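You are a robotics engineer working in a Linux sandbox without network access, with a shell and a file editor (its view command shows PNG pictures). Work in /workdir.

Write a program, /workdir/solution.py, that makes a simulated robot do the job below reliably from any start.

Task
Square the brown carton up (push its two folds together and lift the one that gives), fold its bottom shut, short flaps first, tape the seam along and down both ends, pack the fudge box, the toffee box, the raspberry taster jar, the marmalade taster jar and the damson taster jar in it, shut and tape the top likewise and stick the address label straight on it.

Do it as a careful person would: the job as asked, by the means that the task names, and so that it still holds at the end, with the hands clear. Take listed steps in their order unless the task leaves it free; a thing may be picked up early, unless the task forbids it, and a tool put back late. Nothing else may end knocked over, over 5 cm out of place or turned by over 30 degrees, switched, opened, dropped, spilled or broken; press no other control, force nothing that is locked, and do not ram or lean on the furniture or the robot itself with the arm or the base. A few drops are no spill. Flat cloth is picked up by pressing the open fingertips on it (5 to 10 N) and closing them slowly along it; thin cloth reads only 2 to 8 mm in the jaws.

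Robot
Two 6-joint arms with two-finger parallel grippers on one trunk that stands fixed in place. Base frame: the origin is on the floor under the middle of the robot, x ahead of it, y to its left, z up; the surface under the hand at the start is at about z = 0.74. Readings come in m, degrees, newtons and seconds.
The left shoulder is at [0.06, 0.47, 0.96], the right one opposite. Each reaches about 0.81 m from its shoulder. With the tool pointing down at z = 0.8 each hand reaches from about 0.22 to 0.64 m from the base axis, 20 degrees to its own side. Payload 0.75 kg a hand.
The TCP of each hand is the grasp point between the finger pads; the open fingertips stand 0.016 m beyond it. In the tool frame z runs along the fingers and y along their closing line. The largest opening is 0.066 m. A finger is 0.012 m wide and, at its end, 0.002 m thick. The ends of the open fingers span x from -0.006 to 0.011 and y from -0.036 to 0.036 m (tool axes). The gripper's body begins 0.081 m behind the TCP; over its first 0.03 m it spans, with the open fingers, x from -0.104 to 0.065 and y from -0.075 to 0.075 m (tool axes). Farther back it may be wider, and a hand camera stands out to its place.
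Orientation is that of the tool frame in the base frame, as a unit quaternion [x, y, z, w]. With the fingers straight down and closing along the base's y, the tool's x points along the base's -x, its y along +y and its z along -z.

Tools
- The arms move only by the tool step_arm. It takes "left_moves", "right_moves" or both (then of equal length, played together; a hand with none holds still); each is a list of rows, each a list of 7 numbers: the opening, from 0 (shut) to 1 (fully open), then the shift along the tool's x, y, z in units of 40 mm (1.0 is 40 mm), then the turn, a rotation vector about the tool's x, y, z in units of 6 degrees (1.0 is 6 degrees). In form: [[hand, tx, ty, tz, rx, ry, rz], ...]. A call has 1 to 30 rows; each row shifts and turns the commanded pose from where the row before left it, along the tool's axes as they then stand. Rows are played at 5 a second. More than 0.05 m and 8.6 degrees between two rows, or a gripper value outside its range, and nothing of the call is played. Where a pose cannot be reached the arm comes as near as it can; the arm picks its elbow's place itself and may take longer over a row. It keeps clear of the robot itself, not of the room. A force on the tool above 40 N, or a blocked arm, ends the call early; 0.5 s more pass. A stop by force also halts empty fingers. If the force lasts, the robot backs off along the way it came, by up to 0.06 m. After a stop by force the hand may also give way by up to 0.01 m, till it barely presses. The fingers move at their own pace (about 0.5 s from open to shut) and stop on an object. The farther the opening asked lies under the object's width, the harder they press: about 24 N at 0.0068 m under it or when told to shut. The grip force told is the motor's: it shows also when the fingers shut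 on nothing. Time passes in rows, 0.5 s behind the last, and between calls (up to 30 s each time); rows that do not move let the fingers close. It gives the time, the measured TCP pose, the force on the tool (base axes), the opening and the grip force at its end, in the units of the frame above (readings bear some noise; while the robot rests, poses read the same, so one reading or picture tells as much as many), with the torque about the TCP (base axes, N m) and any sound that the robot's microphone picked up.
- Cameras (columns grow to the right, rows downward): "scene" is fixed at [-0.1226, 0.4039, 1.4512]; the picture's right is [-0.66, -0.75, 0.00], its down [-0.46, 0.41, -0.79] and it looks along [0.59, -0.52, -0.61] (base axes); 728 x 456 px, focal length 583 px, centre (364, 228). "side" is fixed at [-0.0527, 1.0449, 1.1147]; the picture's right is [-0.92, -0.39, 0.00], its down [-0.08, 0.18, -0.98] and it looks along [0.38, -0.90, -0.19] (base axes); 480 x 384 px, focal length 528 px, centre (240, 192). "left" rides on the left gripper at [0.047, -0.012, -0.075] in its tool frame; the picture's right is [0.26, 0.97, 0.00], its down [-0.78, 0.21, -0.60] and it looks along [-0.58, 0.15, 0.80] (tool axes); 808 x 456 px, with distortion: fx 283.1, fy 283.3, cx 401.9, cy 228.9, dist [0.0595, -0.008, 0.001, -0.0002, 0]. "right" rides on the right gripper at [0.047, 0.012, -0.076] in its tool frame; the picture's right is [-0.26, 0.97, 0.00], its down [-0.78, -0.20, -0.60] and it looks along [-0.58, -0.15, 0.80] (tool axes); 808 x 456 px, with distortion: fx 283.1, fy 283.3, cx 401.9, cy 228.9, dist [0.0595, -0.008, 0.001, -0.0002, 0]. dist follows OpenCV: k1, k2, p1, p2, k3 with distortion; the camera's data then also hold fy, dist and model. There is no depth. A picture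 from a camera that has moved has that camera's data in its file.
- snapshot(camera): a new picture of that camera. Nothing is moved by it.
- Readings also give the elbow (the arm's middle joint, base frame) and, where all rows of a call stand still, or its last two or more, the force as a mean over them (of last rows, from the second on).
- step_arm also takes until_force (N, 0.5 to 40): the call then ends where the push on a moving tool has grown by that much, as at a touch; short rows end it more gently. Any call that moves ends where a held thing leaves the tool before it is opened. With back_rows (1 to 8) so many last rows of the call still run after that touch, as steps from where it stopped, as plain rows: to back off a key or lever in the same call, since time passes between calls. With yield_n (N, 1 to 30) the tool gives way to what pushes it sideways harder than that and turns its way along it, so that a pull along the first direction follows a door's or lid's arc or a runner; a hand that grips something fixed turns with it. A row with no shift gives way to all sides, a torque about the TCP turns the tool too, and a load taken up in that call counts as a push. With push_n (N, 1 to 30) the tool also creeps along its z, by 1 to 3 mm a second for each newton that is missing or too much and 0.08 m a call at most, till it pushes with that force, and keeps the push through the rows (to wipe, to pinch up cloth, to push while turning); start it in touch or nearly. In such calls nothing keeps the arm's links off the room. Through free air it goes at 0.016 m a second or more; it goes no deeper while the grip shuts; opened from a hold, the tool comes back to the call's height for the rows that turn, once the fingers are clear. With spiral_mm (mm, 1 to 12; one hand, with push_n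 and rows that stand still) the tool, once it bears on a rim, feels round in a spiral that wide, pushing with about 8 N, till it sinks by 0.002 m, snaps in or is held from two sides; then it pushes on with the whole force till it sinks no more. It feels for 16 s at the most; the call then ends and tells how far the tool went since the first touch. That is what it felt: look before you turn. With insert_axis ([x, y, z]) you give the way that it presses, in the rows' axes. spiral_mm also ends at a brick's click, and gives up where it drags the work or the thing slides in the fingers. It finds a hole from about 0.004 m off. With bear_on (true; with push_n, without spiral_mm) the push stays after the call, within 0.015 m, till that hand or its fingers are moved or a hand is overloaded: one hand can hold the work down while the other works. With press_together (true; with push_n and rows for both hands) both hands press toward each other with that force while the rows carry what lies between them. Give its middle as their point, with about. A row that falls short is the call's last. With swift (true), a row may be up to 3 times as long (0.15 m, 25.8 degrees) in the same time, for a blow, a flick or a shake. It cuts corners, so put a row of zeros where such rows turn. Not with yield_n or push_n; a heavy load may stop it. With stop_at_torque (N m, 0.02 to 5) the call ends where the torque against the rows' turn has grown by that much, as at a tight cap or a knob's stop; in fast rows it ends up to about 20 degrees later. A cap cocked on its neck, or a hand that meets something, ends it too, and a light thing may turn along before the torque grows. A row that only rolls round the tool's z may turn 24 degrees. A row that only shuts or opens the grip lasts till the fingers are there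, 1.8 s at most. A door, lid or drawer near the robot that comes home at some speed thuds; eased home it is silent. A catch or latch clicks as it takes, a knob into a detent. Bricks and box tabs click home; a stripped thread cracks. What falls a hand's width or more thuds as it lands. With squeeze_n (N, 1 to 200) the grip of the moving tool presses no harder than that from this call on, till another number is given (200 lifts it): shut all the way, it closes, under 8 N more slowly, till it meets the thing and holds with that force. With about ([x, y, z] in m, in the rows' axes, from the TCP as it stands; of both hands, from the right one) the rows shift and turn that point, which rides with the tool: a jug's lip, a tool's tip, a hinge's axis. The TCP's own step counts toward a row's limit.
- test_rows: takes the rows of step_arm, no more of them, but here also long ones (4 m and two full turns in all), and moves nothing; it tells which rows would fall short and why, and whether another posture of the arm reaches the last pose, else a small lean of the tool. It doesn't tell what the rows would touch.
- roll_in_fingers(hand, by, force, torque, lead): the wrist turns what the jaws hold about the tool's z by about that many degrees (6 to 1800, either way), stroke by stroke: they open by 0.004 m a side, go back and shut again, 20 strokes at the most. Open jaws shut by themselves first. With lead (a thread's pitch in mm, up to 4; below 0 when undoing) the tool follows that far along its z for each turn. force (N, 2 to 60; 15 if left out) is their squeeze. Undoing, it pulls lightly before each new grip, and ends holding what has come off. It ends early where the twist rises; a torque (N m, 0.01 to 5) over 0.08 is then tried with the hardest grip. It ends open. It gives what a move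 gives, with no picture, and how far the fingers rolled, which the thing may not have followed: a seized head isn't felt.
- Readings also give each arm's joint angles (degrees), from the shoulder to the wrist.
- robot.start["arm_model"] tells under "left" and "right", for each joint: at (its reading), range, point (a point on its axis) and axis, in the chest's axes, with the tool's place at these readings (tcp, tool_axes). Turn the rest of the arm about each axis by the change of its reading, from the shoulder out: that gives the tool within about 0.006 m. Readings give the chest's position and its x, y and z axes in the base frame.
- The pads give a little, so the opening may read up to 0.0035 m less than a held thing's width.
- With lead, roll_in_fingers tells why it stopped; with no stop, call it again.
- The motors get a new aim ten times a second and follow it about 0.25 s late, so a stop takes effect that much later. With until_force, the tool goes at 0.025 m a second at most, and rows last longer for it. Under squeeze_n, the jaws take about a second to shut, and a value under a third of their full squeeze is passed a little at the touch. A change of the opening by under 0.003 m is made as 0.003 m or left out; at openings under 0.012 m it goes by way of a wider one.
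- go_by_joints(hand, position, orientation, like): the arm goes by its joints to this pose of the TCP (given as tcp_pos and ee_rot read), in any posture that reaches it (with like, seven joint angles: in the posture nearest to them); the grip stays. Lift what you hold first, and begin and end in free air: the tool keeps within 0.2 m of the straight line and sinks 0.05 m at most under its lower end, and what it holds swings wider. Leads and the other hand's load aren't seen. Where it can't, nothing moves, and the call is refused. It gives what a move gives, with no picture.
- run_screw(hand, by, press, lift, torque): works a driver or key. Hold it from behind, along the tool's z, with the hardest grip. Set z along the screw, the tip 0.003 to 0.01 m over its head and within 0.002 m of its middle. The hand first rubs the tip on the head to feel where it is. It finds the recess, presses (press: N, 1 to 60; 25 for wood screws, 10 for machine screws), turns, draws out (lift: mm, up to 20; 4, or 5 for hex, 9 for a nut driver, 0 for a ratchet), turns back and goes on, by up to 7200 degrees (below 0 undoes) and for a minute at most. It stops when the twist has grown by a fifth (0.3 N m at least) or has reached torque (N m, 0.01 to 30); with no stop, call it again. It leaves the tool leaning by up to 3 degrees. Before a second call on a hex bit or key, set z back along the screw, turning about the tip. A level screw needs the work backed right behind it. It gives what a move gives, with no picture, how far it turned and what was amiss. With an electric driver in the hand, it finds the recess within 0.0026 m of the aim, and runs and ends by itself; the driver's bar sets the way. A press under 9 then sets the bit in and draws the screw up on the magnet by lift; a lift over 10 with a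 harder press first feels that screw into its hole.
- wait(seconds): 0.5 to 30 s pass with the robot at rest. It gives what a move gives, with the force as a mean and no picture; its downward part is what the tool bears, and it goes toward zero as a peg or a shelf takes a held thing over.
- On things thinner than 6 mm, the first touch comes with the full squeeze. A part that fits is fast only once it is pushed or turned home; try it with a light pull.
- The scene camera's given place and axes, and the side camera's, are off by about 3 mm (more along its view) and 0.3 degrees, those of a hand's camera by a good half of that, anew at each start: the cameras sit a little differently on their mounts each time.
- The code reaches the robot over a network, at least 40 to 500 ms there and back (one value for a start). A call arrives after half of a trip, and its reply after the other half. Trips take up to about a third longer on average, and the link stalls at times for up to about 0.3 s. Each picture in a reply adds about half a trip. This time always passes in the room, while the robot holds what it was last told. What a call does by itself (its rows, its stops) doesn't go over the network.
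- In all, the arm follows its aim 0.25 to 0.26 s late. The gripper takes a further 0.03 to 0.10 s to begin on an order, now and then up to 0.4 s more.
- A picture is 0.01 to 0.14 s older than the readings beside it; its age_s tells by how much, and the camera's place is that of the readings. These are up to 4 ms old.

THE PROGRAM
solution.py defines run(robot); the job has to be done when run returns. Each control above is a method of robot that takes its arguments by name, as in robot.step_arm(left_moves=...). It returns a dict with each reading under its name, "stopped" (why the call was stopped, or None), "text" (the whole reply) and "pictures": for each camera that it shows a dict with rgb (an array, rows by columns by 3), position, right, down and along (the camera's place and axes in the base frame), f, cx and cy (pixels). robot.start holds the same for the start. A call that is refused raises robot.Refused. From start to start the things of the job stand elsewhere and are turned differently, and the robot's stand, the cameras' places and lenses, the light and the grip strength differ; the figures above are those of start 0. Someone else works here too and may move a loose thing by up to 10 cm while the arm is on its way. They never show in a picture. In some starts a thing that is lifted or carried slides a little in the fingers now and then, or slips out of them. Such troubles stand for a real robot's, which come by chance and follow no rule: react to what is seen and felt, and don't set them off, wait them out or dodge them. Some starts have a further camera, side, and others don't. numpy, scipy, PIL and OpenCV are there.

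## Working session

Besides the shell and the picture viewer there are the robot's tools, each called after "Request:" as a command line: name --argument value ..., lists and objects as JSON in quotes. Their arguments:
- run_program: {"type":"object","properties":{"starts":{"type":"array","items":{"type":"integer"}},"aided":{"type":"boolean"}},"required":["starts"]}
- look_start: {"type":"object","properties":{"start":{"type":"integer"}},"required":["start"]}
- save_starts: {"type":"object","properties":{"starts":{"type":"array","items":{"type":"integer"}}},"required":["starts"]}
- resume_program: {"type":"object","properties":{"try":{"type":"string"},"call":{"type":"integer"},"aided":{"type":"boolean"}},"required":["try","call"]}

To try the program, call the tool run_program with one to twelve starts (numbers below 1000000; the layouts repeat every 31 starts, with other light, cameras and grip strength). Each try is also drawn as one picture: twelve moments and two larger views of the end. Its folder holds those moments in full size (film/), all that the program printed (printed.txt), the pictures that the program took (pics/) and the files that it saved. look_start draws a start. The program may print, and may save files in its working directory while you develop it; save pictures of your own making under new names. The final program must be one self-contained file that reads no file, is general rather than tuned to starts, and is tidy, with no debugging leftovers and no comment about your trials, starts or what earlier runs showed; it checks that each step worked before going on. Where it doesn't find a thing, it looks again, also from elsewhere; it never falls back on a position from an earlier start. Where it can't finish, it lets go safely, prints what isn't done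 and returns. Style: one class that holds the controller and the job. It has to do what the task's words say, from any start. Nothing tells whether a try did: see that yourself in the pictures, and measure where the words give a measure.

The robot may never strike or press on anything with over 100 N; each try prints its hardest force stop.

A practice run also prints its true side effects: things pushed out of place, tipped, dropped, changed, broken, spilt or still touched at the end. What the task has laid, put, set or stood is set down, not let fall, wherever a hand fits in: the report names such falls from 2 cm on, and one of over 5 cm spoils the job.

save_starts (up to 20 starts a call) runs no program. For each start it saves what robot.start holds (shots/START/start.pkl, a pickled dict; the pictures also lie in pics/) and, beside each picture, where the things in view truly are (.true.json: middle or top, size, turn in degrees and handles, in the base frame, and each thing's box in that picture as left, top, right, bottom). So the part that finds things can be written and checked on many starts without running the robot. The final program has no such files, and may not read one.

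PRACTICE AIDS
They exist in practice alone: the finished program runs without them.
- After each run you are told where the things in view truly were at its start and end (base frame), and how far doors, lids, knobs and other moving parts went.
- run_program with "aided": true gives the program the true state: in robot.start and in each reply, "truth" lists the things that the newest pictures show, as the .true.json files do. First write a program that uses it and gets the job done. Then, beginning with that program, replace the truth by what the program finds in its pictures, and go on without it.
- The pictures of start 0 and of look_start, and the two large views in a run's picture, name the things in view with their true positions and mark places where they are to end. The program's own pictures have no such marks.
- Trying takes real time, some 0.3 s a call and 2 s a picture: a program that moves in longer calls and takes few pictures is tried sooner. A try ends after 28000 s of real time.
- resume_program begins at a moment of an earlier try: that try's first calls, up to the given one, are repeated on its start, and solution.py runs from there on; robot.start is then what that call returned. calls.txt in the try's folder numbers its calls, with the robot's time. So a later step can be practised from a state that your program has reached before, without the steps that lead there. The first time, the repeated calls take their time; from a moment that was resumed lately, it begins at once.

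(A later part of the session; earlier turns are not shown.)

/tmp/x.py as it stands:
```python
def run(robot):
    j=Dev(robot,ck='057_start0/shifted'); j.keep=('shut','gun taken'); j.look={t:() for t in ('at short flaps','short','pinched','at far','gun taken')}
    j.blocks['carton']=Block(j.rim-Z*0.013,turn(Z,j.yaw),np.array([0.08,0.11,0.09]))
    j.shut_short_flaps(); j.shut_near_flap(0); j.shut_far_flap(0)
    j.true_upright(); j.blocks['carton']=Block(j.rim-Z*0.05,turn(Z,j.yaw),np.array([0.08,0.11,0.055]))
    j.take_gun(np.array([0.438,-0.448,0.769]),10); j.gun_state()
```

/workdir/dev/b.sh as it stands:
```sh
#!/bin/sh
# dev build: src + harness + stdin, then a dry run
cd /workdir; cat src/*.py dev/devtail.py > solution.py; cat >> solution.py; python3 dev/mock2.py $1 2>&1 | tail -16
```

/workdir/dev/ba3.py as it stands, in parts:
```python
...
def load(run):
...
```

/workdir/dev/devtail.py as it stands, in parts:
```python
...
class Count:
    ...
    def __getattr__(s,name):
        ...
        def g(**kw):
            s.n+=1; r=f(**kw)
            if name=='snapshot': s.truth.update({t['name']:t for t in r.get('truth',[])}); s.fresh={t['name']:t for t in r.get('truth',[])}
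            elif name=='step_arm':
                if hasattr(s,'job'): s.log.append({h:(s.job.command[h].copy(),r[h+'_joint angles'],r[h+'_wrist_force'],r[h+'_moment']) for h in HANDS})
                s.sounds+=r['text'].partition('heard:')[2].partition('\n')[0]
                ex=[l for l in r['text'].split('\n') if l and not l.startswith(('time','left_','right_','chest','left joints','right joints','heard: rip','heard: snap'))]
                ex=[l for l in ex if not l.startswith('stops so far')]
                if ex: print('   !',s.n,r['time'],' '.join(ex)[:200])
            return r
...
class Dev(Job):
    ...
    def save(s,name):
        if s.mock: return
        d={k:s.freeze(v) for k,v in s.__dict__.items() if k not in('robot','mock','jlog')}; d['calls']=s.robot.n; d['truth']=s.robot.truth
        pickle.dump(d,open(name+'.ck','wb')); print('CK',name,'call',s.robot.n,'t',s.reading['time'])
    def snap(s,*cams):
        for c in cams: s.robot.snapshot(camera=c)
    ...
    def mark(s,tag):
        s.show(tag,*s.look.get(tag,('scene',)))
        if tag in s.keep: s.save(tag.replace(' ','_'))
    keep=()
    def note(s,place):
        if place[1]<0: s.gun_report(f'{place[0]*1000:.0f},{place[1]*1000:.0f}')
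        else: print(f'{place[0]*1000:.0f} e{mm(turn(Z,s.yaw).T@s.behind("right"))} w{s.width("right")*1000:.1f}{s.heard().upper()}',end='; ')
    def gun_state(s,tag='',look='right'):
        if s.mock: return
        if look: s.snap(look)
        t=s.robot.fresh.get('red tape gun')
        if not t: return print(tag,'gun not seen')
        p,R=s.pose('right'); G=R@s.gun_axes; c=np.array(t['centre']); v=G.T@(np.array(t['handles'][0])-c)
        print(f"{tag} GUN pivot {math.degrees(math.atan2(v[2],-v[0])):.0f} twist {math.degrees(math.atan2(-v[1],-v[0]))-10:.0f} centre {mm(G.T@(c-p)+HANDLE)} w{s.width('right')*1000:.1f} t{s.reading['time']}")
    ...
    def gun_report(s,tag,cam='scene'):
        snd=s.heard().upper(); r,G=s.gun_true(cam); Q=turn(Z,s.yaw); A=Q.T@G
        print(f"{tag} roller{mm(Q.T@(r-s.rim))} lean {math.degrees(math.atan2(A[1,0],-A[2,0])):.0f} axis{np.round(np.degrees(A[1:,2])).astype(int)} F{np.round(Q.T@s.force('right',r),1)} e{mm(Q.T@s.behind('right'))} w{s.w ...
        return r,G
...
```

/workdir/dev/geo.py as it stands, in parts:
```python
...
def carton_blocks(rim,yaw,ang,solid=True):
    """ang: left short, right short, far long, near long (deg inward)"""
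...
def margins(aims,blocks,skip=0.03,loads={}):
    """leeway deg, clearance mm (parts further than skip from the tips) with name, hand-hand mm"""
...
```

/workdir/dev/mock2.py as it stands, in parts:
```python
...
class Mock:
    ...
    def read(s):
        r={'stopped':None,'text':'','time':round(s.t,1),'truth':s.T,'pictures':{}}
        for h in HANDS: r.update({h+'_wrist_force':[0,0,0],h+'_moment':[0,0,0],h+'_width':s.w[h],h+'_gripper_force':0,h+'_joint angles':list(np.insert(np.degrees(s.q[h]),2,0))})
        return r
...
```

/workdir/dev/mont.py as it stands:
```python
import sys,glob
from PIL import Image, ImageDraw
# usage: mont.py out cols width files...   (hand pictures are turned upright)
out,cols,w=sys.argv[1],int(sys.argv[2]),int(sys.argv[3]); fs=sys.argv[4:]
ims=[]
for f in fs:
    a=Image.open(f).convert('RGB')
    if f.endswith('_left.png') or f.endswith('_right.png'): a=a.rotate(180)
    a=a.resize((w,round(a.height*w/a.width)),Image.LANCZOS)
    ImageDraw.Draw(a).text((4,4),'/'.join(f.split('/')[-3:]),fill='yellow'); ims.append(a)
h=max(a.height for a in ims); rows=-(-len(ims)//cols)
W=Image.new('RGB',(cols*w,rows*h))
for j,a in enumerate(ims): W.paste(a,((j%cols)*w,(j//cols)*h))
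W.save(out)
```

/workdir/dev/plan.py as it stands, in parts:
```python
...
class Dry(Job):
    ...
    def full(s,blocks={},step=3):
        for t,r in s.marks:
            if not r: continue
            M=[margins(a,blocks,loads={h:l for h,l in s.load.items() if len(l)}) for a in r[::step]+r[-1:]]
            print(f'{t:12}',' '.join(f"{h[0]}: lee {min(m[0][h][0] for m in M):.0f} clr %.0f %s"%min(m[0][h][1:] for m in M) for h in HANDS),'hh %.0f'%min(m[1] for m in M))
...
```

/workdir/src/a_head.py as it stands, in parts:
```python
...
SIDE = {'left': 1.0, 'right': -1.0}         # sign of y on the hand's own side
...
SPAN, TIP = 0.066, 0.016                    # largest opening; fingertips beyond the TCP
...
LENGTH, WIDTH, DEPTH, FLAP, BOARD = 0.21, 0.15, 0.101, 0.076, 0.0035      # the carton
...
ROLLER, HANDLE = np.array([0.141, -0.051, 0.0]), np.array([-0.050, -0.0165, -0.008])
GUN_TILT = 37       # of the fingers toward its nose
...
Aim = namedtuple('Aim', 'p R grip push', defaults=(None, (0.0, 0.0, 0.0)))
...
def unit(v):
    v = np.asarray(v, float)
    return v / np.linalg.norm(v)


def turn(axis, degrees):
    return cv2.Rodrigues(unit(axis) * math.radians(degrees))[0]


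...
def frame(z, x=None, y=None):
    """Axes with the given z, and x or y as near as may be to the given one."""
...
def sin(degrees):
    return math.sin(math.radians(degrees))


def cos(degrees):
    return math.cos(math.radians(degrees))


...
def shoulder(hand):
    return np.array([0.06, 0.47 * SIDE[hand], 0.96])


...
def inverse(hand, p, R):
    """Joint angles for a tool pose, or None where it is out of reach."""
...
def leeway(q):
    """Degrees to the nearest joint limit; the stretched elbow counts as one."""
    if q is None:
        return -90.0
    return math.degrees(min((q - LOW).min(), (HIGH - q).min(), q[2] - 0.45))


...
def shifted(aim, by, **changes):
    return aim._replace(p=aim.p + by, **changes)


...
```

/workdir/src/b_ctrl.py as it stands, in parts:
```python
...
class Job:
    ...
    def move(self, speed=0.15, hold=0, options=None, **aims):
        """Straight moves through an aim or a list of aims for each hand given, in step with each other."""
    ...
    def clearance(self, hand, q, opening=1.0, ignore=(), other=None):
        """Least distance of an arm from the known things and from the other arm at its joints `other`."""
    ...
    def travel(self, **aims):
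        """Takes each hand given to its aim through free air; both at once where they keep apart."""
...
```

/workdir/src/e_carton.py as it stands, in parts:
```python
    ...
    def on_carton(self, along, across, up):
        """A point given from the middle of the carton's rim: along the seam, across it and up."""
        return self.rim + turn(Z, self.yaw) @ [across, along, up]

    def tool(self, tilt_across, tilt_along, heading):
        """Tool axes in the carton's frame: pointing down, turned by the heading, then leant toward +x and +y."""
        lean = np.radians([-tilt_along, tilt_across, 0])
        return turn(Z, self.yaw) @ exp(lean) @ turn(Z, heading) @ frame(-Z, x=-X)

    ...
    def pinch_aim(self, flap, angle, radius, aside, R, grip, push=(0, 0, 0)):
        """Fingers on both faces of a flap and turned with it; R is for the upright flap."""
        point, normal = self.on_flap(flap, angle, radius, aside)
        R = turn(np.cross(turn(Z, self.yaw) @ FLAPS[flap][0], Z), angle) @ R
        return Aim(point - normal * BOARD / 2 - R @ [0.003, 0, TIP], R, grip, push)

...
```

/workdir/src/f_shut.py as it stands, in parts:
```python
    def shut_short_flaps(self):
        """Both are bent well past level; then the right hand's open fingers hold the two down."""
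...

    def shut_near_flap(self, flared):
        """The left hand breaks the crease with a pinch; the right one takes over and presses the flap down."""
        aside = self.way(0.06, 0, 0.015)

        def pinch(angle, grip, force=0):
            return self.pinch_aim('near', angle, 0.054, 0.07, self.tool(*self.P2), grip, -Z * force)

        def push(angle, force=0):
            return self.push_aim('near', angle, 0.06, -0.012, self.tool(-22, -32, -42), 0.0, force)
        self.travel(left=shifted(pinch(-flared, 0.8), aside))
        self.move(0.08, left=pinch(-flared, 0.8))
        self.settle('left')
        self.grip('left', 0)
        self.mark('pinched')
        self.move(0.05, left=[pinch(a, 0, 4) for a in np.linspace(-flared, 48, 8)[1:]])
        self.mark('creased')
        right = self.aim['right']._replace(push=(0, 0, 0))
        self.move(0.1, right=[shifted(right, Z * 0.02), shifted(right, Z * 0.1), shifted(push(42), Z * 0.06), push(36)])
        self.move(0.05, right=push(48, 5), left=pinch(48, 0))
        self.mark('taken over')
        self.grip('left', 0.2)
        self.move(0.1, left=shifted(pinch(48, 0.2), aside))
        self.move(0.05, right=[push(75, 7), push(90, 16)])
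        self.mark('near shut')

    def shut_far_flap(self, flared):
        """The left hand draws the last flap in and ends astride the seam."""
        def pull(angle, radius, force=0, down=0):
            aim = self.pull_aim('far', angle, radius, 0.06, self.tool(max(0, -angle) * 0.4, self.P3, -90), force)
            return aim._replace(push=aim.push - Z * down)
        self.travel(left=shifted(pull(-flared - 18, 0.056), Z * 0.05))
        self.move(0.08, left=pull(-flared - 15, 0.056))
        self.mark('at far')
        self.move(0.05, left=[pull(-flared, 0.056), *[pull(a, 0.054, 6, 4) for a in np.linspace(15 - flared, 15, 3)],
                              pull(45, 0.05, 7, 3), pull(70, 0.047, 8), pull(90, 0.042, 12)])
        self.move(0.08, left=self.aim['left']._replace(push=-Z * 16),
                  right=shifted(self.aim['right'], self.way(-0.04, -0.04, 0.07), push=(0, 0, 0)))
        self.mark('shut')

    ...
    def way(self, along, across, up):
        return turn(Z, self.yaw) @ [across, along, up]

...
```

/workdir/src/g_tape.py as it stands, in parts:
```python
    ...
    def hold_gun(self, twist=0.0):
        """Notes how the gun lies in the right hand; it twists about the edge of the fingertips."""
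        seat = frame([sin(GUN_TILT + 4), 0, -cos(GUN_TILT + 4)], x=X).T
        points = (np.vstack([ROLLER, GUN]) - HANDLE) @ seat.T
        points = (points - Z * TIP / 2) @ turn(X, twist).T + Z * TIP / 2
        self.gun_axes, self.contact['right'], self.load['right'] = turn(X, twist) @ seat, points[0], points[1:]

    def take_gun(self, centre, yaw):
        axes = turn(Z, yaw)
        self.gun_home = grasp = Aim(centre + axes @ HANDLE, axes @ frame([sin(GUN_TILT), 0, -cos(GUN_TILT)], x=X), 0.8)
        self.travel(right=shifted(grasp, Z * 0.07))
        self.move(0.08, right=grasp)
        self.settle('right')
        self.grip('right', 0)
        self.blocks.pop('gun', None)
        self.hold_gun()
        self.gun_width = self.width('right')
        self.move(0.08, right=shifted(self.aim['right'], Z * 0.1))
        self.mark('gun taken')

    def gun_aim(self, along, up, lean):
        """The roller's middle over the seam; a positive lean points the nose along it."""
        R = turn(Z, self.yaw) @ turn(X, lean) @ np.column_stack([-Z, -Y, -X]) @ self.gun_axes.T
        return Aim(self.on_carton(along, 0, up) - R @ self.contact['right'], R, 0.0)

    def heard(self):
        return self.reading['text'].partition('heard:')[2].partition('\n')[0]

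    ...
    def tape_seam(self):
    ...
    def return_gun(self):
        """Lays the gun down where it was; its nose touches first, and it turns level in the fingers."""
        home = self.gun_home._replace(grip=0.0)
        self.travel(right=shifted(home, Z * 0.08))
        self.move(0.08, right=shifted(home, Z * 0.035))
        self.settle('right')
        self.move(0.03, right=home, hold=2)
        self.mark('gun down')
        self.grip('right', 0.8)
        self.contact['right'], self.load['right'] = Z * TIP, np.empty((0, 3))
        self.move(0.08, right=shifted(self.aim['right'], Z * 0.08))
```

```bash
cd /workdir; cat > /tmp/p.py <<'E'
exec(open('/workdir/dev/plan.py').read())
for yaw in (50,46):
  for lean in (70,62,55,45,35):
    d=Dry([0.367,-0.092,0.843],yaw)
    for a in (0,24,48):
        A=d.pinch_aim('near',a,0.054,0.07,d.tool(0,lean,90),0); print(yaw,lean,a,np.degrees(inverse('left',A.p,A.R)).round(),end=' | ')
    R=d.tool(10,-10,0); hold=Aim(d.on_carton(0.007,0.01,-0.018)-R@[0.003,0,TIP],R,1.0)
    o,hh=margins({'left':A,'right':hold},carton_blocks(d.rim,yaw,(85,85,0,48))); print('%.0f %s'%o['left'][1:],round(hh))
E
python3 /tmp/p.py
```

```text
50 70 0 [  84.   36.   96. -107.   43.  -49.] | 50 70 24 [  79.   33.  105. -130.   39.   -8.] | 50 70 48 [  74.   34.  111. -154.   45.   35.] | -9 stand 30
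50 62 0 [ 83.  34.  93. -91.  37. -65.] | 50 62 24 [  77.   30.  104. -125.   27.  -14.] | 50 62 48 [  70.   31.  112. -165.   35.   42.] | 1 near 28
50 55 0 [ 82.  33.  90. -74.  34. -82.] | 50 55 24 [  74.   28.  102. -114.   17.  -26.] | 50 55 48 [ 67.  29. 111. 179.  28.  54.] | 1 near 26
50 45 0 [  80.   33.   83.  -49.   37. -107.] | 50 45 24 [ 71.  27.  98. -50.   9. -92.] | 50 45 48 [ 63.  28. 108. 144.  21.  85.] | 2 near 23
50 35 0 [  78.   35.   74.  -29.   46. -126.] | 50 35 24 [  68.   28.   91.    3.   20. -147.] | 50 35 48 [ 59.  29. 102. 101.  23. 125.] | 5 near 10
46 70 0 [  82.   34.  101. -115.   40.  -44.] | 46 70 24 [  77.   31.  108. -139.   37.   -1.] | 46 70 48 [  71.   33.  113. -163.   44.   40.] | -8 stand 30
46 62 0 [ 81.  31.  98. -98.  33. -60.] | 46 62 24 [  74.   28.  107. -137.   25.   -5.] | 46 62 48 [  68.   30.  113. -176.   35.   49.] | 1 near 28
46 55 0 [ 80.  30.  94. -78.  30. -80.] | 46 55 24 [  72.   26.  105. -130.   14.  -14.] | 46 55 48 [ 65.  29. 112. 167.  29.  63.] | 1 near 26
46 45 0 [  79.   31.   87.  -49.   32. -110.] | 46 45 24 [  70.   26.  100.  -28.    5. -118.] | 46 45 48 [ 61.  28. 108. 131.  24.  94.] | 2 near 23
46 35 0 [  77.   33.   78.  -28.   42. -131.] | 46 35 24 [  67.   27.   93.   15.   20. -161.] | 46 35 48 [ 57.  29. 101.  95.  28. 127.] | 5 near 10
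```

```bash
cd /workdir; python3 - <<'E'
s=open('src/f_shut.py').read()
s=s.replace("def shut_near_flap(self, flared):","def shut_near_flap(self, crease):")
s=s.replace("pinch(-flared, 0.8)","pinch(0, 0.8)").replace("np.linspace(-flared, 48, 8)[1:]","np.linspace(0, crease, 7)[1:]").replace("push(42)","push(crease - 6)").replace("push(36)","push(crease - 12)").replace("push(48, 5)","push(crease, 5)").replace("pinch(48,","pinch(crease,")
s=s.replace("def shut_far_flap(self, flared):","def shut_far_flap(self):").replace("pull(-flared - 18, 0.056)","pull(-18, 0.056)").replace("pull(-flared - 15, 0.056)","pull(-15, 0.056)").replace("[pull(-flared, 0.056), *[pull(a, 0.054, 6, 4) for a in np.linspace(15 - flared, 15, 3)],\n                              pull(45","[pull(0, 0.056), pull(15, 0.054, 6, 4), pull(45")
s=s.replace("self.tool(*self.P2), grip","self.tool(0, lean, 90), grip").replace("def shut_near_flap(self, crease):","def shut_near_flap(self, crease, lean):")
s=s.replace("right=[push(75, 7), push(90, 16)]","right=[push(55, 7), push(75, 7), push(90, 16)]")
open('src/f_shut.py','w').write(s)
E
cat > /tmp/p.py <<'E'
exec(open('/workdir/dev/plan.py').read())
for rz,cr,ln in ((0.843,30,60),(0.843,33,62),(0.843,28,58),(0.917,48,68)):
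    d=Dry([0.367,-0.092,rz],50); d.shut_short_flaps(); d.marks=[]; d.shut_near_flap(cr,ln); d.marks=d.marks[1:]; print(rz,cr,ln); d.full({'body':carton_blocks(d.rim,50,(0,0,0,0))['body']},1)
E
python3 /tmp/p.py
```

```text
0.843 30 60
creased      l: lee 14 clr 14 stand r: lee 21 clr 4 body hh 37
taken over   l: lee 14 clr 14 stand r: lee 22 clr 14 body hh 37
near shut    l: lee 14 clr 14 stand r: lee 40 clr 19 body hh 73
0.843 33 62
creased      l: lee 17 clr 9 stand r: lee 21 clr 4 body hh 35
taken over   l: lee 18 clr 9 stand r: lee 22 clr 14 body hh 35
near shut    l: lee 18 clr 9 stand r: lee 40 clr 19 body hh 73
0.843 28 58
creased      l: lee 11 clr 20 stand r: lee 21 clr 4 body hh 38
taken over   l: lee 11 clr 20 stand r: lee 22 clr 14 body hh 37
near shut    l: lee 11 clr 20 stand r: lee 40 clr 19 body hh 73
0.917 48 68
creased      l: lee 19 clr 19 body r: lee 25 clr 4 body hh 29
taken over   l: lee 21 clr 19 body r: lee 10 clr 14 body hh 31
near shut    l: lee 21 clr 13 body r: lee 48 clr 19 body hh 74
```

```bash
cd /workdir; cat > /tmp/p.py <<'E'
exec(open('/workdir/dev/plan.py').read())
for x in (0.425,0.438,0.46,0.5):
  for y,yaw in ((-0.35,0),(-0.35,13),(-0.448,10),(-0.5,0),(-0.5,13)):
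    axes=turn(Z,yaw); g=Aim(np.array([x,y,0.769])+axes@HANDLE,axes@frame([sin(GUN_TILT),0,-cos(GUN_TILT)],x=X),0.8)
    print(x,y,yaw,*[np.degrees(inverse('right',g.p+Z*u,g.R)).round().astype(int)[[1,2,3,4,5]] for u in (0,0.05,0.1)])
E
python3 /tmp/p.py
```

```text
0.425 -0.35 0 [  22  148 -144   28  -10] [   9  149 -123   20  -32] [ -3 147 -82  17 -76]
0.425 -0.35 13 [  22  149 -174   28   -2] [   8  150 -169   15   -7] [  -4  148 -109    3  -67]
0.425 -0.448 10 [ 21 152 160  30   4] [  7 152 146  18  19] [ -6 151  92  10  75]
0.425 -0.5 0 [ 21 152 164  30   3] [  7 153 152  17  16] [ -6 151  95   8  74]
0.425 -0.5 13 [ 22 148 134  29  12] [  9 149 113  22  36] [ -3 147  78  21  73]
0.438 -0.35 0 [  23  146 -144   27  -12] [  10  146 -123   19  -34] [ -1 145 -81  16 -78]
0.438 -0.35 13 [  22  147 -175   26   -2] [   9  148 -170   14   -6] [  -2  146 -104    2  -72]
0.438 -0.448 10 [ 22 149 159  28   5] [  8 150 144  17  21] [ -4 148  90  10  77]
0.438 -0.5 0 [ 22 149 164  28   4] [  8 150 152  16  17] [ -4 148  94   8  76]
0.438 -0.5 13 [ 23 146 134  28  14] [ 10 146 111  21  39] [ -1 145  77  20  75]
0.46 -0.35 0 [  24  142 -143   24  -15] [  12  142 -121   17  -38] [  2 141 -78  15 -83]
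0.46 -0.35 13 [  23  143 -176   23   -2] [  12  143 -173   12   -5] [   1  142  -76    2 -102]
0.46 -0.448 10 [ 23 145 157  25   8] [ 10 145 141  15  25] [ -1 144  85   9  83]
0.46 -0.5 0 [ 23 145 164  25   6] [ 10 146 151  14  19] [ -1 144  88   7  83]
0.46 -0.5 13 [ 24 141 131  26  19] [ 12 142 109  20  43] [  2 141  75  20  79]
0.5 -0.35 0 [  26  134 -140   20  -21] [  16  134 -114   14  -49] [  7 133 -69  13 -94]
0.5 -0.35 13 [  26  135 -179   18    0] [  16  135 -179    8   -1] [   7  134   -4    3 -176]
0.5 -0.448 10 [ 25 136 153  20  14] [ 15 137 131  12  36] [  5 136  71   9  97]
0.5 -0.5 0 [ 25 137 162  20   9] [ 14 138 146  10  26] [  5 136  68   6 104]
0.5 -0.5 13 [ 26 133 126  22  28] [ 16 134 101  18  54] [  7 133  69  19  87]
```

```bash
cd /workdir; python3 - <<'E'
import pickle
s=pickle.load(open('shots/0/start.pkl','rb'))
print([j['range'] for j in s['arm_model']['right']['joints']] if 'joints' in s['arm_model']['right'] else s['arm_model']['right'])
E
cat > /tmp/p.py <<'E'
exec(open('/workdir/dev/plan.py').read())
for rz in (0.843,0.917):
    d=Dry([0.367,-0.092,rz],50); d.hold_gun(); e=LENGTH/2+0.014
    print(*[np.degrees(inverse('right',*d.gun_aim(*p)[:2])).round().astype(int) for p in ((-e-0.04,-0.045,56),(-e,-0.006,57),(-0.099,0.011,-10),(0.097,0.011,-10),(e,-0.004,-68),(e,-0.048,-62))],sep='\n')
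E
python3 /tmp/p.py
```

```text
{'at': [41.44, 10.45, 0.0, 83.69, -0.05, 86.61, 41.15], 'range': [[-175.0, 175.0], [-104.0, 70.0], [0.0, 0.0], [2.0, 178.0], [-175.0, 175.0], [-105.0, 126.0], [-175.0, 175.0]], 'point': [[0.06, -0.47, -0.048], [0.06, -0.47, 0.0], [0.06, -0.47, 0.0], [0.1447, -0.3952, 0.2842], [0.2942, -0.2632, 0.2698], [0.369, -0.1972, 0.2626], [0.368, -0.1982, 0.1578]], 'axis': [[0.0, 0.0, 1.0], [-0.6618, 0.7497, 0.0], [0.0, 0.0, 0.0], [-0.6618, 0.7497, 0.0], [0.7477, 0.6601, -0.0722], [-0.6618, 0.7496, -0.0008], [-0.0092, -0.0093, -0.9999]], 'slides': [False, False, False, False, False, False, False], 'tcp': [0.3672, -0.1991, 0.0628], 'tool_axes': [[-1.0, -0.0043, 0.0085], [-0.0044, 0.9999, -0.0092], [-0.0085, -0.0092, -0.9999]]}
[ -2  57  58  71  79 -49]
[  1  47  70  73  77 -50]
[ 39   0 105   5  24 -20]
[ 70   3 102 -39  35  40]
[100  48  66 -77  83  40]
[ 99  47  72 -76  78  48]
[ -2  50  56  70  82 -41]
[  1  41  67  71  80 -41]
[ 39  -2  94   3  38 -18]
[ 70   1  90 -30  47  28]
[100  42  62 -76  86  31]
[ 99  41  69 -74  81  39]
```

```bash
cd /workdir; python3 - <<'E'
s=open('src/g_tape.py').read()
s=s.replace('''        axes = turn(Z, yaw)
        self.gun_home = grasp = Aim(centre + axes @ HANDLE, axes @ frame([sin(GUN_TILT), 0, -cos(GUN_TILT)], x=X), 0.8)
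        self.travel(right=shifted(grasp, Z * 0.07))
''','''        grasps = [Aim(centre + turn(Z, yaw) @ HANDLE, turn(Z, yaw + askew) @ frame([sin(GUN_TILT), 0, -cos(GUN_TILT)], x=X), 0.9)
                  for askew in (0, -3, 3, -6, -9, 6)]
        self.gun_home = grasp = max(grasps, key=lambda a: min(6, leeway(inverse('right', a.p, a.R))))
        self.travel(right=self.over_gun(0.07, 0.9))
''')
s=s.replace('''self.move(0.08, right=shifted(self.aim['right'], Z * 0.1))''','''self.move(0.08, right=self.over_gun(0.08, 0.0))''')
s=s.replace('''    def take_gun(''','''    def over_gun(self, up, grip):
        """The hand above the gun's place. It tilts as it rises, or its wrist would come straight."""
        home = self.gun_home
        return Aim(home.p + Z * up, turn(np.cross(Z, home.p - shoulder('right')), -up * 130) @ home.R, grip)

    def take_gun(''')
s=s.replace("self.travel(right=shifted(home, Z * 0.08))","self.travel(right=self.over_gun(0.08, 0.0))")
s=s.replace("self.move(0.08, right=shifted(home, Z * 0.035))","self.move(0.08, right=self.over_gun(0.03, 0.0))")
s=s.replace("self.move(0.08, right=shifted(self.aim['right'], Z * 0.08))","self.move(0.08, right=self.over_gun(0.08, 0.9))")
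open('src/g_tape.py','w').write(s)
E
sed -i 's/j.shut_near_flap(0); j.shut_far_flap(0)/j.shut_near_flap(30,60); j.shut_far_flap()/' /tmp/x.py; cat /tmp/x.py | dev/b.sh 0 | head -30; cat dev/tape.py | head -20
```

```text
mock ok 85 s

ROLLER=np.array([0.141,-0.051,0.0])
GUNPTS=np.vstack([shell((-0.153,-0.03),(-0.03,-0.004),(-0.02,0.02),0.02),shell((0.06,0.153),(-0.063,-0.02),(-0.029,0.029),0.02),[[0.032+0.055*cos(a),0.0075+0.055*sin(a),z] for a in range(0,360,20) for z in (-0.029,0.029)]])
def gun_hold(j,tilt,at):
    Rg=frame([sin(tilt),0,-cos(tilt)],x=X); j.gunR=Rg.T; j.contact['right']=Rg.T@(ROLLER-at); j.load['right']=(GUNPTS-at)@Rg
def take_gun(j,tilt=37,at=(-0.050,-0.0165,-0.008)):
    t=j.robot.truth.setdefault('red tape gun',dict(centre=[0.429,-0.451,0.769],yaw=10)); c=np.array(t['centre']); G=turn(Z,t['yaw']); j.gun_home=(c,G)
    Rg=frame([sin(tilt),0,-cos(tilt)],x=X); at=np.array(at); a=Aim(c+G@at,G@Rg,0.8); j.at=at
    j.blocks['gun']=Block(c,G,np.array([0.153,0.063,0.029]))
    j.travel(right=shifted(a,Z*0.07)); j.move(0.08,right=a); j.settle('right'); j.show('at gun','right',hands=['right']); j.grip('right',0); j.gun_grip=a._replace(grip=0)
    del j.blocks['gun']
    gun_hold(j,tilt,at)
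    j.move(0.08,right=shifted(j.aim['right'],Z*0.1))
def gun_aim(j,along,up,lean,push=(0,0),across=0.0):
    Q=turn(Z,j.yaw); R=Q@turn(X,lean)@np.column_stack([-Z,-Y,-X])@j.gunR.T
    return Aim(j.rim+Q@[across,along,up]-R@j.contact['right'],R,0.0,Q@[0,push[0],push[1]])
def gun_truth(j,tag=''):
    t=j.robot.truth['red tape gun']; p,R=j.pose('right'); print('   gun',tag,{k:v for k,v in t.items() if k not in('name','box','size')},'exp',mm(j.point('right',j.contact['right']-j.gunR@ROLLER)))
def compliance(j,h):
    p,R,pts,ax=linkage(h,j.solve(h,j.aim[h])); Jv=np.cross(ax,p+R@j.contact[h]-pts); return Jv.T@(Jv/STIFFNESS[:,None])
def roll(j,steps,log=True,speed=0.06):
```

Request:
resume_program --try "057_start0" --call 401 --aided true

```text
start 0: the program ran to its end; ended at 809 s after 47 calls; force stops 0; side effects: jam carton back top is still touched; jam carton front top is still touched; parcel gun is still touched; picture: runs/058_start0/film.png
truly, at the start (base frame, m): brown carton middle [0.42, -0.065, 0.742], turned -90.0 degrees; fudge box middle [0.609, -0.219, 0.754], turned -16.0 degrees; brown carton inside top [0.375, -0.065, 0.818], turned -90.0 degrees; toffee box middle [0.613, -0.3, 0.757], turned 19.0 degrees; raspberry taster jar middle [0.332, 0.106, 0.761], turned 81.0 degrees; marmalade taster jar middle [0.483, 0.091, 0.761], turned -70.0 degrees; damson taster jar middle [0.345, 0.172, 0.761], turned -23.0 degrees; address label middle [0.63, 0.07, 0.815], turned -90.0 degrees; brown carton back bottom flap middle [0.331, -0.215, 0.751], turned to 0.0 degrees (shut 90.0, open 0.0); brown carton back wall middle [0.42, -0.215, 0.751], turned to 178.0 degrees (shut 90.0, open 0.0); brown carton left bottom flap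 middle [0.335, -0.035, 0.748], turned to 0.0 degrees (shut 90.0, open 0.0); brown carton back top flap middle [0.509, -0.215, 0.751], turned to 0.0 degrees (shut 90.0, open 0.0); brown carton front bottom flap middle [0.331, -0.065, 0.742], turned to 0.0 degrees (shut 90.0, open 0.0); brown carton left wall middle [0.42, -0.035, 0.748], turned to 2.0 degrees (shut 90.0, open 0.0); brown carton front top flap middle [0.509, -0.065, 0.742], turned to 0.0 degrees (shut 90.0, open 0.0); brown carton left top flap middle [0.505, -0.035, 0.748], turned to 0.0 degrees (shut 90.0, open 0.0)
truly, at the end (base frame, m): brown carton middle [0.416, -0.027, 0.792], turned -38.0 degrees; fudge box middle [0.425, -0.119, 0.761], turned 51.0 degrees; toffee box middle [0.32, -0.038, 0.764], turned 52.0 degrees; raspberry taster jar middle [0.401, -0.063, 0.764], turned -24.0 degrees; marmalade taster jar middle [0.353, -0.129, 0.764], turned 27.0 degrees; damson taster jar middle [0.35, -0.084, 0.767], turned -38.0 degrees; address label middle [0.63, 0.07, 0.815], turned -90.0 degrees; brown carton left top flap middle [0.317, -0.046, 0.839], turned to 90.0 degrees (shut 90.0, open 0.0); red tape gun middle [0.433, -0.446, 0.847], turned 11.0 degrees; brown carton left wall middle [0.286, -0.023, 0.792], turned to 87.8 degrees (shut 90.0, open 0.0); brown carton front top flap middle [0.392, -0.057, 0.843], turned to 90.3 degrees (shut 90.0, open 0.0); brown carton back top flap middle [0.349, -0.121, 0.843], turned to 90.3 degrees (shut 90.0, open 0.0); brown carton back wall middle [0.325, -0.151, 0.792], turned to 92.2 degrees (shut 90.0, open 0.0); brown carton right top flap middle [0.424, -0.133, 0.839], turned to 90.0 degrees (shut 90.0, open 0.0); brown carton right bottom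 flap middle [0.424, -0.133, 0.745], turned to 89.7 degrees (shut 90.0, open 0.0); brown carton right wall middle [0.455, -0.155, 0.792], turned to 87.8 degrees (shut 90.0, open 0.0)
truly, parts that move: brown carton back bottom flap turns from 90 (shut) to 0 (open) degrees: 0 at the start, 0 to 90.2 on the way, 90 at the end; brown carton back wall turns from 90 (shut) to 0 (open) degrees: 178 at the start, 92.2 to 178 on the way, 92.2 at the end; brown carton left bottom flap turns from 90 (shut) to 0 (open) degrees: 0 at the start, 0 to 89.9 on the way, 89.7 at the end; brown carton back top flap turns from 90 (shut) to 0 (open) degrees: 0 at the start, -46.8 to 90.4 on the way, 90.3 at the end; brown carton front bottom flap turns from 90 (shut) to 0 (open) degrees: 0 at the start, 0 to 90.2 on the way, 90 at the end; brown carton left wall turns from 90 (shut) to 0 (open) degrees: 2 at the start, 2 to 87.8 on the way, 87.8 at the end; brown carton front top flap turns from 90 (shut) to 0 (open) degrees: 0 at the start, -50 to 90.3 on the way, 90.3 at the end; brown carton left top flap turns from 90 (shut) to 0 (open) degrees: 0 at the start, 0 to 138.1 on the way, 90 at the end
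at short flaps l[275,-14,881] b[1,-1,2] F[2,-7,-5] r[463,-167,884] b[-1,2,-1] F[6,3,-6]
short l[318,-58,846] b[5,5,-1] F[-3,7,5] r[416,-133,841] b[-1,6,3] F[-3,-2,7]
short2 l[309,-48,810] b[8,1,2] F[-3,10,4] r[426,-140,811] b[-4,8,1] F[10,9,0] | bb=90 fb=90 lb=90 lt=138 w=87.8 rb=90 rt=135 w=87.8 c[413,-31,792] y-38 t90
short3 l[318,-46,863] b[-2,-1,3] F[6,-14,-5] r[422,-132,866] b[0,0,0] F[2,2,-6] | bt=-1.4 ft=-0.3 lb=90 lt=74 w=87.8 rb=90 rt=71 w=87.8 c[413,-31,792] y-38 t90
handed over l[262,-3,896] b[0,0,0] F[4,-9,-3] r[365,-76,820] b[4,-1,4] F[-2,-1,6] | bt=-1.4 fb=90 ft=-0.3 lb=90 lt=104 w=87.8 rb=90 rt=100 c[413,-31,792] y-38 t90
pinched l[260,-107,893] b[3,1,1] F[1,-6,0] w2.6 r[366,-77,818] b[4,-1,7] F[-1,0,4]
creased l[275,-88,887] b[5,2,2] F[4,-13,1] w2.6 r[365,-76,818] b[5,-1,7] F[-2,0,2] | bt=31 fb=90 ft=-0.3 lb=90 lt=106 w=87.8 rb=90 rt=102 c[413,-31,792] y-39 t90
taken over l[276,-88,888] b[4,1,0] F[3,-8,0] w2.6 r[350,-140,901] b[-4,0,-2] F[-7,-7,2] | bt=29 ft=-0.3 lb=90 lt=80 w=87.8 rb=90 rt=88 w=87.8 c[415,-28,792] y-38 t90
near shut l[233,-49,903] b[0,0,0] F[1,-9,-6] w13.3 r[369,-120,845] b[1,9,3] F[-8,-6,25] | bt=90 fb=90 ft=-0.3 lt=90 w=87.8 rb=90 rt=90 w=87.8 c[416,-27,792] y-38 t90
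at far l[362,-9,900] b[-2,0,1] F[2,-1,4] r[369,-120,845] b[1,9,3] F[-7,-6,25]
shut l[319,-56,849] b[4,0,-1] F[2,-9,29] r[371,-172,914] b[5,6,4] F[1,2,-8] | bt=90 fb=90 ft=90 lb=90 lt=90 w=87.8 rt=90 w=87.8 c[416,-27,792] y-38 t90
CK shut call 439 t 793.8
upright [367,-92,843] 51.0
gun taken l[319,-56,850] b[4,0,-2] F[-3,5,25] r[580,-473,861] b[4,-1,10] F[7,-1,-15] w21.8
CK gun_taken call 447 t 808.2
 GUN pivot -0 twist 1 centre [1,2,1] w21.8 t808.2
```

```bash
cd /workdir
python3 - <<'E'
s=open('dev/devtail.py').read()
i=s.index("    def note(s,place):"); k=s.index("    def gun_state")
s=s[:i]+'''    def note(s,place):
        s.gun_report(f'{place[0]*1000:.0f},{place[1]*1000:.0f}')
'''+s[k:]
s=s.replace("snd=s.heard().upper();","snd=s.robot.sounds.upper().replace(' ',''); s.robot.sounds='';")
s=s.replace("s.sounds+=r['text'].partition('heard:')[2].partition('\\n')[0]","s.sounds+=r['text'].partition('heard:')[2].partition('\\n')[0]+'.'")
open('dev/devtail.py','w').write(s)
E
grep -n "def view_aim" -A8 dev/tape.py
cat > /tmp/x.py <<'E'
def view_aim(j,h,target,dist,look):
    look=unit(look); cam=np.array([0.047,-0.012*SIDE[h],-0.075]); al=np.array([-0.58,0.15*SIDE[h],0.80]); best=None
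    for roll in range(0,360,15):
        R=turn(look,roll)@frame(look,x=X)@frame(al,x=X).T; a=Aim(target-look*dist-R@cam,R,1.0); q=inverse(h,a.p,a.R); v=leeway(q)
        if v>0: v=min(v,j.clearance(h,q)*1000)
        if best is None or v>best[0]: best=(v,a)
    return best[1]
def run(robot):
    j=Dev(robot,ck='058_start0/gun_taken'); j.keep=('top','gun back'); j.look={t:() for t in ('first end','begun','top','last end','gun down')}
    j.rim=np.array([0.3705,-0.0895,0.843]); j.yaw=52
    j.tape_seam(); j.return_gun(); print(j.robot.sounds.replace('.',''))
    j.travel(left=Aim(np.array([0.4,0.3,1.0]),frame(-Z,x=-X),1.0)); j.mark('gun back')
    j.travel(right=view_aim(j,'right',j.on_carton(-0.108,0,-0.03),0.2,j.way(1,0,-1.3))); j.snap('right')
E
cat /tmp/x.py | dev/b.sh 0 | head -30
```

```text
30:def view_aim(j,h,target,dist,way):
31-    best=None
32-    for a in range(0,360,15):
33-      for dx in (-0.3,0,0.3):
34-        for dy in (-0.3,0,0.3):
35-          d=unit(unit(way)+[dx,dy,0]); R=frame(d,x=[cos(a),sin(a),0.01])@turn(Y,17); p=target-d*dist-R@[0.047,0,-0.075]; q=inverse(h,p,R)
36-          if leeway(q)<5 or q[4]<0.4: continue
37-          s=min(leeway(q),20)-30*np.hypot(dx,dy)-abs(q[5])*3
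38-          if best is None or s>best[0]:
mock ok 348 s
```

Request:
resume_program --try "058_start0" --call 447 --aided true

```text
start 0: the program ran to its end; ended at 1017 s after 144 calls; force stops 0; side effects: none; picture: runs/059_start0/film.png
truly, at the start (base frame, m): brown carton middle [0.42, -0.065, 0.742], turned -90.0 degrees; fudge box middle [0.609, -0.219, 0.754], turned -16.0 degrees; brown carton inside top [0.375, -0.065, 0.818], turned -90.0 degrees; toffee box middle [0.613, -0.3, 0.757], turned 19.0 degrees; raspberry taster jar middle [0.332, 0.106, 0.761], turned 81.0 degrees; marmalade taster jar middle [0.483, 0.091, 0.761], turned -70.0 degrees; damson taster jar middle [0.345, 0.172, 0.761], turned -23.0 degrees; address label middle [0.63, 0.07, 0.815], turned -90.0 degrees; brown carton back bottom flap middle [0.331, -0.215, 0.751], turned to 0.0 degrees (shut 90.0, open 0.0); brown carton back wall middle [0.42, -0.215, 0.751], turned to 178.0 degrees (shut 90.0, open 0.0); brown carton left bottom flap middle [0.335, -0.035, 0.748], turned to 0.0 degrees (shut 90.0, open 0.0); brown carton back top flap middle [0.509, -0.215, 0.751], turned to 0.0 degrees (shut 90.0, open 0.0); brown carton front bottom flap middle [0.331, -0.065, 0.742], turned to 0.0 degrees (shut 90.0, open 0.0); brown carton left wall middle [0.42, -0.035, 0.748], turned to 2.0 degrees (shut 90.0, open 0.0); brown carton front top flap middle [0.509, -0.065, 0.742], turned to 0.0 degrees (shut 90.0, open 0.0); brown carton left top flap middle [0.505, -0.035, 0.748], turned to 0.0 degrees (shut 90.0, open 0.0)
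truly, at the end (base frame, m): brown carton middle [0.416, -0.027, 0.792], turned -38.0 degrees; fudge box middle [0.425, -0.119, 0.761], turned 51.0 degrees; address label middle [0.63, 0.07, 0.815], turned -90.0 degrees; brown carton right top flap middle [0.424, -0.133, 0.839], turned to 90.0 degrees (shut 90.0, open 0.0); brown carton right wall middle [0.455, -0.155, 0.792], turned to 87.7 degrees (shut 90.0, open 0.0); brown carton right bottom flap middle [0.424, -0.133, 0.745], turned to 89.7 degrees (shut 90.0, open 0.0); brown carton back top flap middle [0.35, -0.122, 0.843], turned to 90.2 degrees (shut 90.0, open 0.0); brown carton front top flap middle [0.393, -0.057, 0.843], turned to 90.3 degrees (shut 90.0, open 0.0); brown carton back wall middle [0.326, -0.152, 0.792], turned to 92.3 degrees (shut 90.0, open 0.0); brown carton front bottom flap middle [0.393, -0.057, 0.742], turned to 90.0 degrees (shut 90.0, open 0.0); brown carton left top flap middle [0.318, -0.046, 0.839], turned to 90.0 degrees (shut 90.0, open 0.0); carton leaflet middle [0.779, -0.26, 0.873], turned -90.0 degrees; red tape gun middle [0.442, -0.445, 0.769], turned 10.0 degrees; brown carton left wall middle [0.287, -0.024, 0.792], turned to 87.7 degrees (shut 90.0, open 0.0); teal t-shirt middle [0.609, 0.361, 0.775], its own corners (two of the hem, then the upper outer ends) [[0.634, 0.301, 0.741], [0.586, 0.351, 0.741], [0.62, 0.467, 0.741], [0.648, 0.385, 0.741]], the middle of its top edge [0.631, 0.377, 0.817], 17% lying open; label feeder middle [0.656, 0.07, 0.777], turned -90.0 degrees
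truly, parts that move: brown carton back bottom flap turns from 90 (shut) to 0 (open) degrees: 0 at the start, 0 to 0 on the way, 0 at the end; brown carton back wall turns from 90 (shut) to 0 (open) degrees: 178 at the start, 92.2 to 178 on the way, 92.3 at the end; brown carton left bottom flap turns from 90 (shut) to 0 (open) degrees: 0 at the start, 0 to 89.8 on the way, 89.7 at the end; brown carton back top flap turns from 90 (shut) to 0 (open) degrees: 0 at the start, -1.4 to 90.4 on the way, 90.2 at the end; brown carton front bottom flap turns from 90 (shut) to 0 (open) degrees: 0 at the start, 0 to 90.1 on the way, 90 at the end; brown carton left wall turns from 90 (shut) to 0 (open) degrees: 2 at the start, 2 to 87.8 on the way, 87.7 at the end; brown carton front top flap turns from 90 (shut) to 0 (open) degrees: 0 at the start, -0.3 to 90.3 on the way, 90.3 at the end; brown carton left top flap turns from 90 (shut) to 0 (open) degrees: 0 at the start, 0 to 138.1 on the way, 90 at the end
-2 -1] F[  2.8  -0.5 -11.2] e[7,-2,0] w21.8.RIP.
-20,11 roller[-4,-19,13] lean -10 axis[ 0 -1] F[  2.7  -0.5 -11.2] e[8,-2,-1] w21.8..
-8,11 roller[-4,-4,14] lean -9 axis[ 2 -1] F[  2.7  -0.5 -10.3] e[9,-4,1] w21.8.RIP.
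4,11 roller[-4,7,13] lean -10 axis[ 1 -1] F[  3.5  -0.6 -12.1] e[8,-4,0] w21.8.RIP.
15,11 roller[-3,19,14] lean -9 axis[ 0 -1] F[ 1.8 -0.3 -9.5] e[6,-3,0] w21.8..
27,11 roller[-2,30,14] lean -9 axis[-1 -1] F[  2.7  -0.4 -10.5] e[5,-3,0] w21.8.RIP.
39,11 roller[-1,42,14] lean -9 axis[ 2 -1] F[  2.8  -0.4 -10.2] e[5,-4,0] w21.8.RIP.
50,11 roller[0,55,14] lean -9 axis[ 1 -1] F[ 1.4 -0.3 -8.3] e[3,-4,0] w21.8.RIP.
62,11 roller[0,65,14] lean -9 axis[-1 -1] F[ 1.4 -0.3 -9.3] e[2,-3,-1] w21.8..
74,11 roller[-6,76,14] lean -9 axis[-1  0] F[ 1.8 -0.1 -6.6] e[6,-3,1] w21.8.RIP.
85,11 roller[-6,89,14] lean -9 axis[0 0] F[ 1.9 -0.1 -6.5] e[7,-4,1] w21.8..
97,11 roller[-4,101,14] lean -9 axis[-1  0] F[ 2.4 -0.3 -8.4] e[5,-5,-1] w21.8.RIP.
top l[384,-25,846] b[-2,-1,3] F[0,-3,16] r[291,-29,856] b[4,-1,2] F[1,4,-11] w21.8
CK top call 536 t 931.8
119,-4 roller[-2,120,-12] lean -68 axis[-2  0] F[ 1.1 -5.8 -1.9] e[5,4,9] w21.8.....RIP.
119,-4 roller[-4,120,-19] lean -67 axis[-1  0] F[ 1.4 -6.8 -2.1] e[7,1,12] w22.2.RIP.
119,-4 roller[-3,121,-9] lean -67 axis[ 0 -3] F[ 1.  -5.9 -1.6] e[6,0,6] w22.2.RIP.
119,-15 roller[-5,120,-29] lean -65 axis[ 0 -2] F[ 1.2 -6.9 -2. ] e[9,1,13] w22.2.RIP.
119,-15 roller[-6,120,-30] lean -65 axis[ 0 -2] F[ 1.5 -6.4 -2. ] e[9,2,13] w22.6..
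119,-15 roller[-2,119,-19] lean -66 axis[ 1 -5] F[ 0.9 -6.1 -1.6] e[5,0,5] w22.6..
119,-26 roller[-5,120,-37] lean -64 axis[ 1 -4] F[ 1.2 -7.  -2.1] e[8,1,11] w22.6..
119,-26 roller[-8,121,-39] lean -63 axis[ 3 -4] F[ 1.3 -6.9 -2.1] e[9,1,12] w22.9.RIP.
119,-26 roller[-9,121,-33] lean -64 axis[ 6 -7] F[ 0.7 -6.1 -1.6] e[5,1,5] w22.9..
119,-37 roller[-15,122,-57] lean -60 axis[ 8 -6] F[ 0.7 -6.3 -1.8] e[9,4,14] w23.3RIP.SNAP,RIP.
119,-37 roller[-13,122,-48] lean -60 axis[10 -9] F[ 0.5 -6.4 -1.7] e[4,1,4] w23.7.SNAP,RIP.
119,-48 roller[-14,122,-57] lean -59 axis[ 12 -10] F[ 0.8 -6.1 -1.7] e[5,2,5] w23.7.SNAP,RIP.
last end l[384,-24,846] b[-2,-1,3] F[-2,0,16] r[276,-13,795] b[-1,-2,0] F[4,-14,0] w23.7
gun down l[399,-11,911] b[-4,1,-2] F[4,-4,-4] r[589,-476,760] b[-3,2,-5] F[-7,1,10] w21.8
 snap
gun back l[399,300,982] b[1,0,2] F[12,-6,0] r[403,-473,831] b[1,2,-1] F[6,-1,-7] w59.9 | bt=90 ft=90 lt=90 rb=90 rt=90 w=87.7 c[416,-27,792] y-38 t90 g[442,-445,769] y10 t0
CK gun_back call 589 t 1011.9
```

```bash
cd /workdir; head -16 runs/059_start0/printed.txt | cut -c1-130; f=$(ls runs/059_start0/pics/*_right.png | tail -1); g=$(ls runs/059_start0/pics/*_scene.png | tail -1); python3 dev/mont.py pics/a.png 2 700 $f $g
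```

```text
-119,-50 roller[-5,-121,-60] lean 55 axis[-1  0] F[ 1.5  6.2 -1.9] e[7,0,6] w21.8.....RIP.
-119,-39 roller[-10,-121,-52] lean 55 axis[-2  0] F[ 1.3  6.8 -1.6] e[11,-1,9] w21.8.SNAP,RIP,SNAP,RIP.
-119,-28 roller[-12,-121,-41] lean 55 axis[-2  0] F[ 1.3  6.9 -1.9] e[11,-1,9] w21.8.SNAP,RIP.
-119,-28 roller[-11,-121,-43] lean 54 axis[-2  0] F[ 1.4  7.1 -1.9] e[11,0,10] w22.2..
-119,-28 roller[-5,-121,-30] lean 56 axis[-2 -2] F[ 1.2  5.4 -1.5] e[7,0,0] w22.2.RIP.
-119,-17 roller[-7,-121,-22] lean 56 axis[-2 -2] F[ 1.   5.4 -1.3] e[8,0,5] w22.2..
-119,-6 roller[-4,-121,-14] lean 56 axis[-1 -1] F[ 0.9  4.8 -1.2] e[8,0,6] w22.2.RIP.
first end l[319,-56,849] b[4,0,-1] F[-2,1,26] r[468,-167,838] b[1,1,-1] F[-13,0,0] w22.2
-99,11 roller[2,-96,14] lean -9 axis[-4 -1] F[  4.   -0.1 -16.1] e[1,1,-1] w21.8......RIP.
-88,11 roller[-1,-88,14] lean -10 axis[ 0 -1] F[  3.3  -0.6 -11.1] e[7,-2,1] w21.8..
-77,11 roller[-2,-76,14] lean -10 axis[-2 -1] F[  2.7  -0.5 -10.8] e[6,-2,0] w21.8.RIP.
-66,11 roller[-1,-65,14] lean -10 axis[-2 -1] F[ 2.2 -0.4 -9.9] e[6,-2,0] w21.8.RIP.
-55,11 roller[-2,-54,13] lean -10 axis[-2 -1] F[  2.9  -0.4 -10.6] e[6,-1,0] w21.8..
begun l[319,-56,850] b[4,0,-2] F[-1,1,26] r[414,-122,864] b[0,-1,-4] F[1,0,-9] w21.8
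-43,11 roller[-2,-41,14] lean -10 axis[-2 -1] F[  2.7  -0.4 -11.3] e[6,-2,0] w21.8....RIP.
-31,11 roller[-3,-31,14] lean -10 axis[-2 -1] F[  2.8  -0.5 -11.2] e[7,-2,0] w21.8.RIP.
```

View /workdir/pics/a.png

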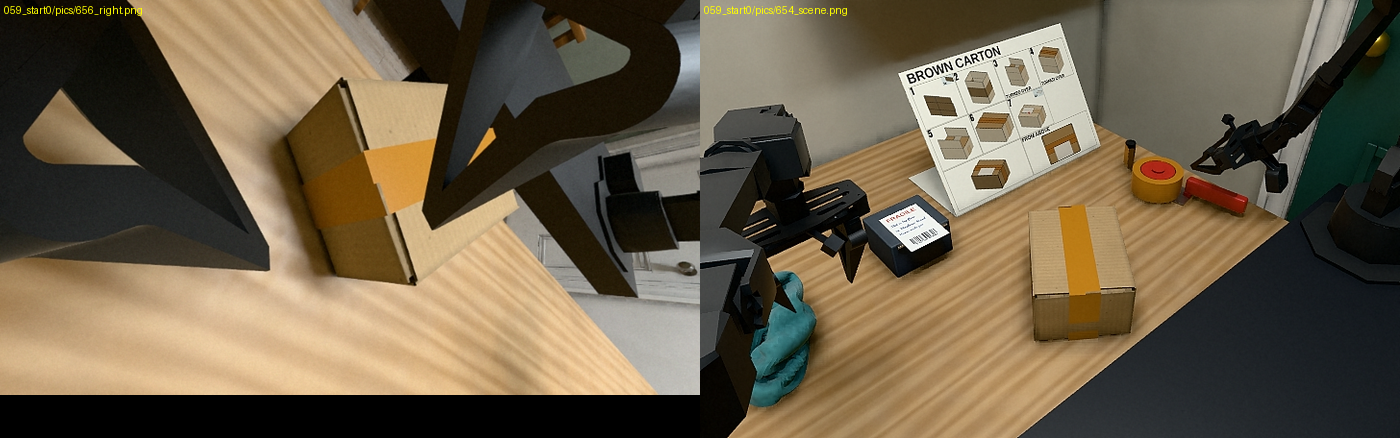

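```bash
cd /workdir
python3 - <<'E'
import json,glob
for s in (0,1,2,5,7):
    T={}
    for f in glob.glob(f'/workdir/shots/{s}/pics/*.true.json'):
        for t in json.load(open(f))['things']: T[t['name']]=t
    for n in ('address label','label feeder'):
        if n in T: print(s,{k:v for k,v in T[n].items() if k!='box'})
E
python3 - <<'E'
from PIL import Image
a=Image.open('/workdir/runs/059_start0/film.png'); a.crop((0,600,1280,1000)).save('/workdir/pics/a.png')
E
```

```text
0 {'name': 'address label', 'centre': [0.63, 0.07, 0.815], 'size': [0.076, 0.114, 0.0], 'yaw': -90.0, 'tilt': 0, 'foot_top_z': [0.814, 0.816]}
1 {'name': 'address label', 'centre': [0.64, 0.159, 0.815], 'size': [0.076, 0.114, 0.0], 'yaw': -77.0, 'tilt': 0, 'foot_top_z': [0.814, 0.816]}
2 {'name': 'address label', 'centre': [0.602, -0.049, 0.815], 'size': [0.076, 0.114, 0.0], 'yaw': -91.0, 'tilt': 0, 'foot_top_z': [0.814, 0.816]}
5 {'name': 'address label', 'centre': [0.609, 0.058, 0.815], 'size': [0.076, 0.114, 0.0], 'yaw': -87.0, 'tilt': 0, 'foot_top_z': [0.814, 0.816]}
7 {'name': 'address label', 'centre': [0.616, 0.096, 0.815], 'size': [0.076, 0.114, 0.0], 'yaw': -76.0, 'tilt': 0, 'foot_top_z': [0.814, 0.816]}
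```

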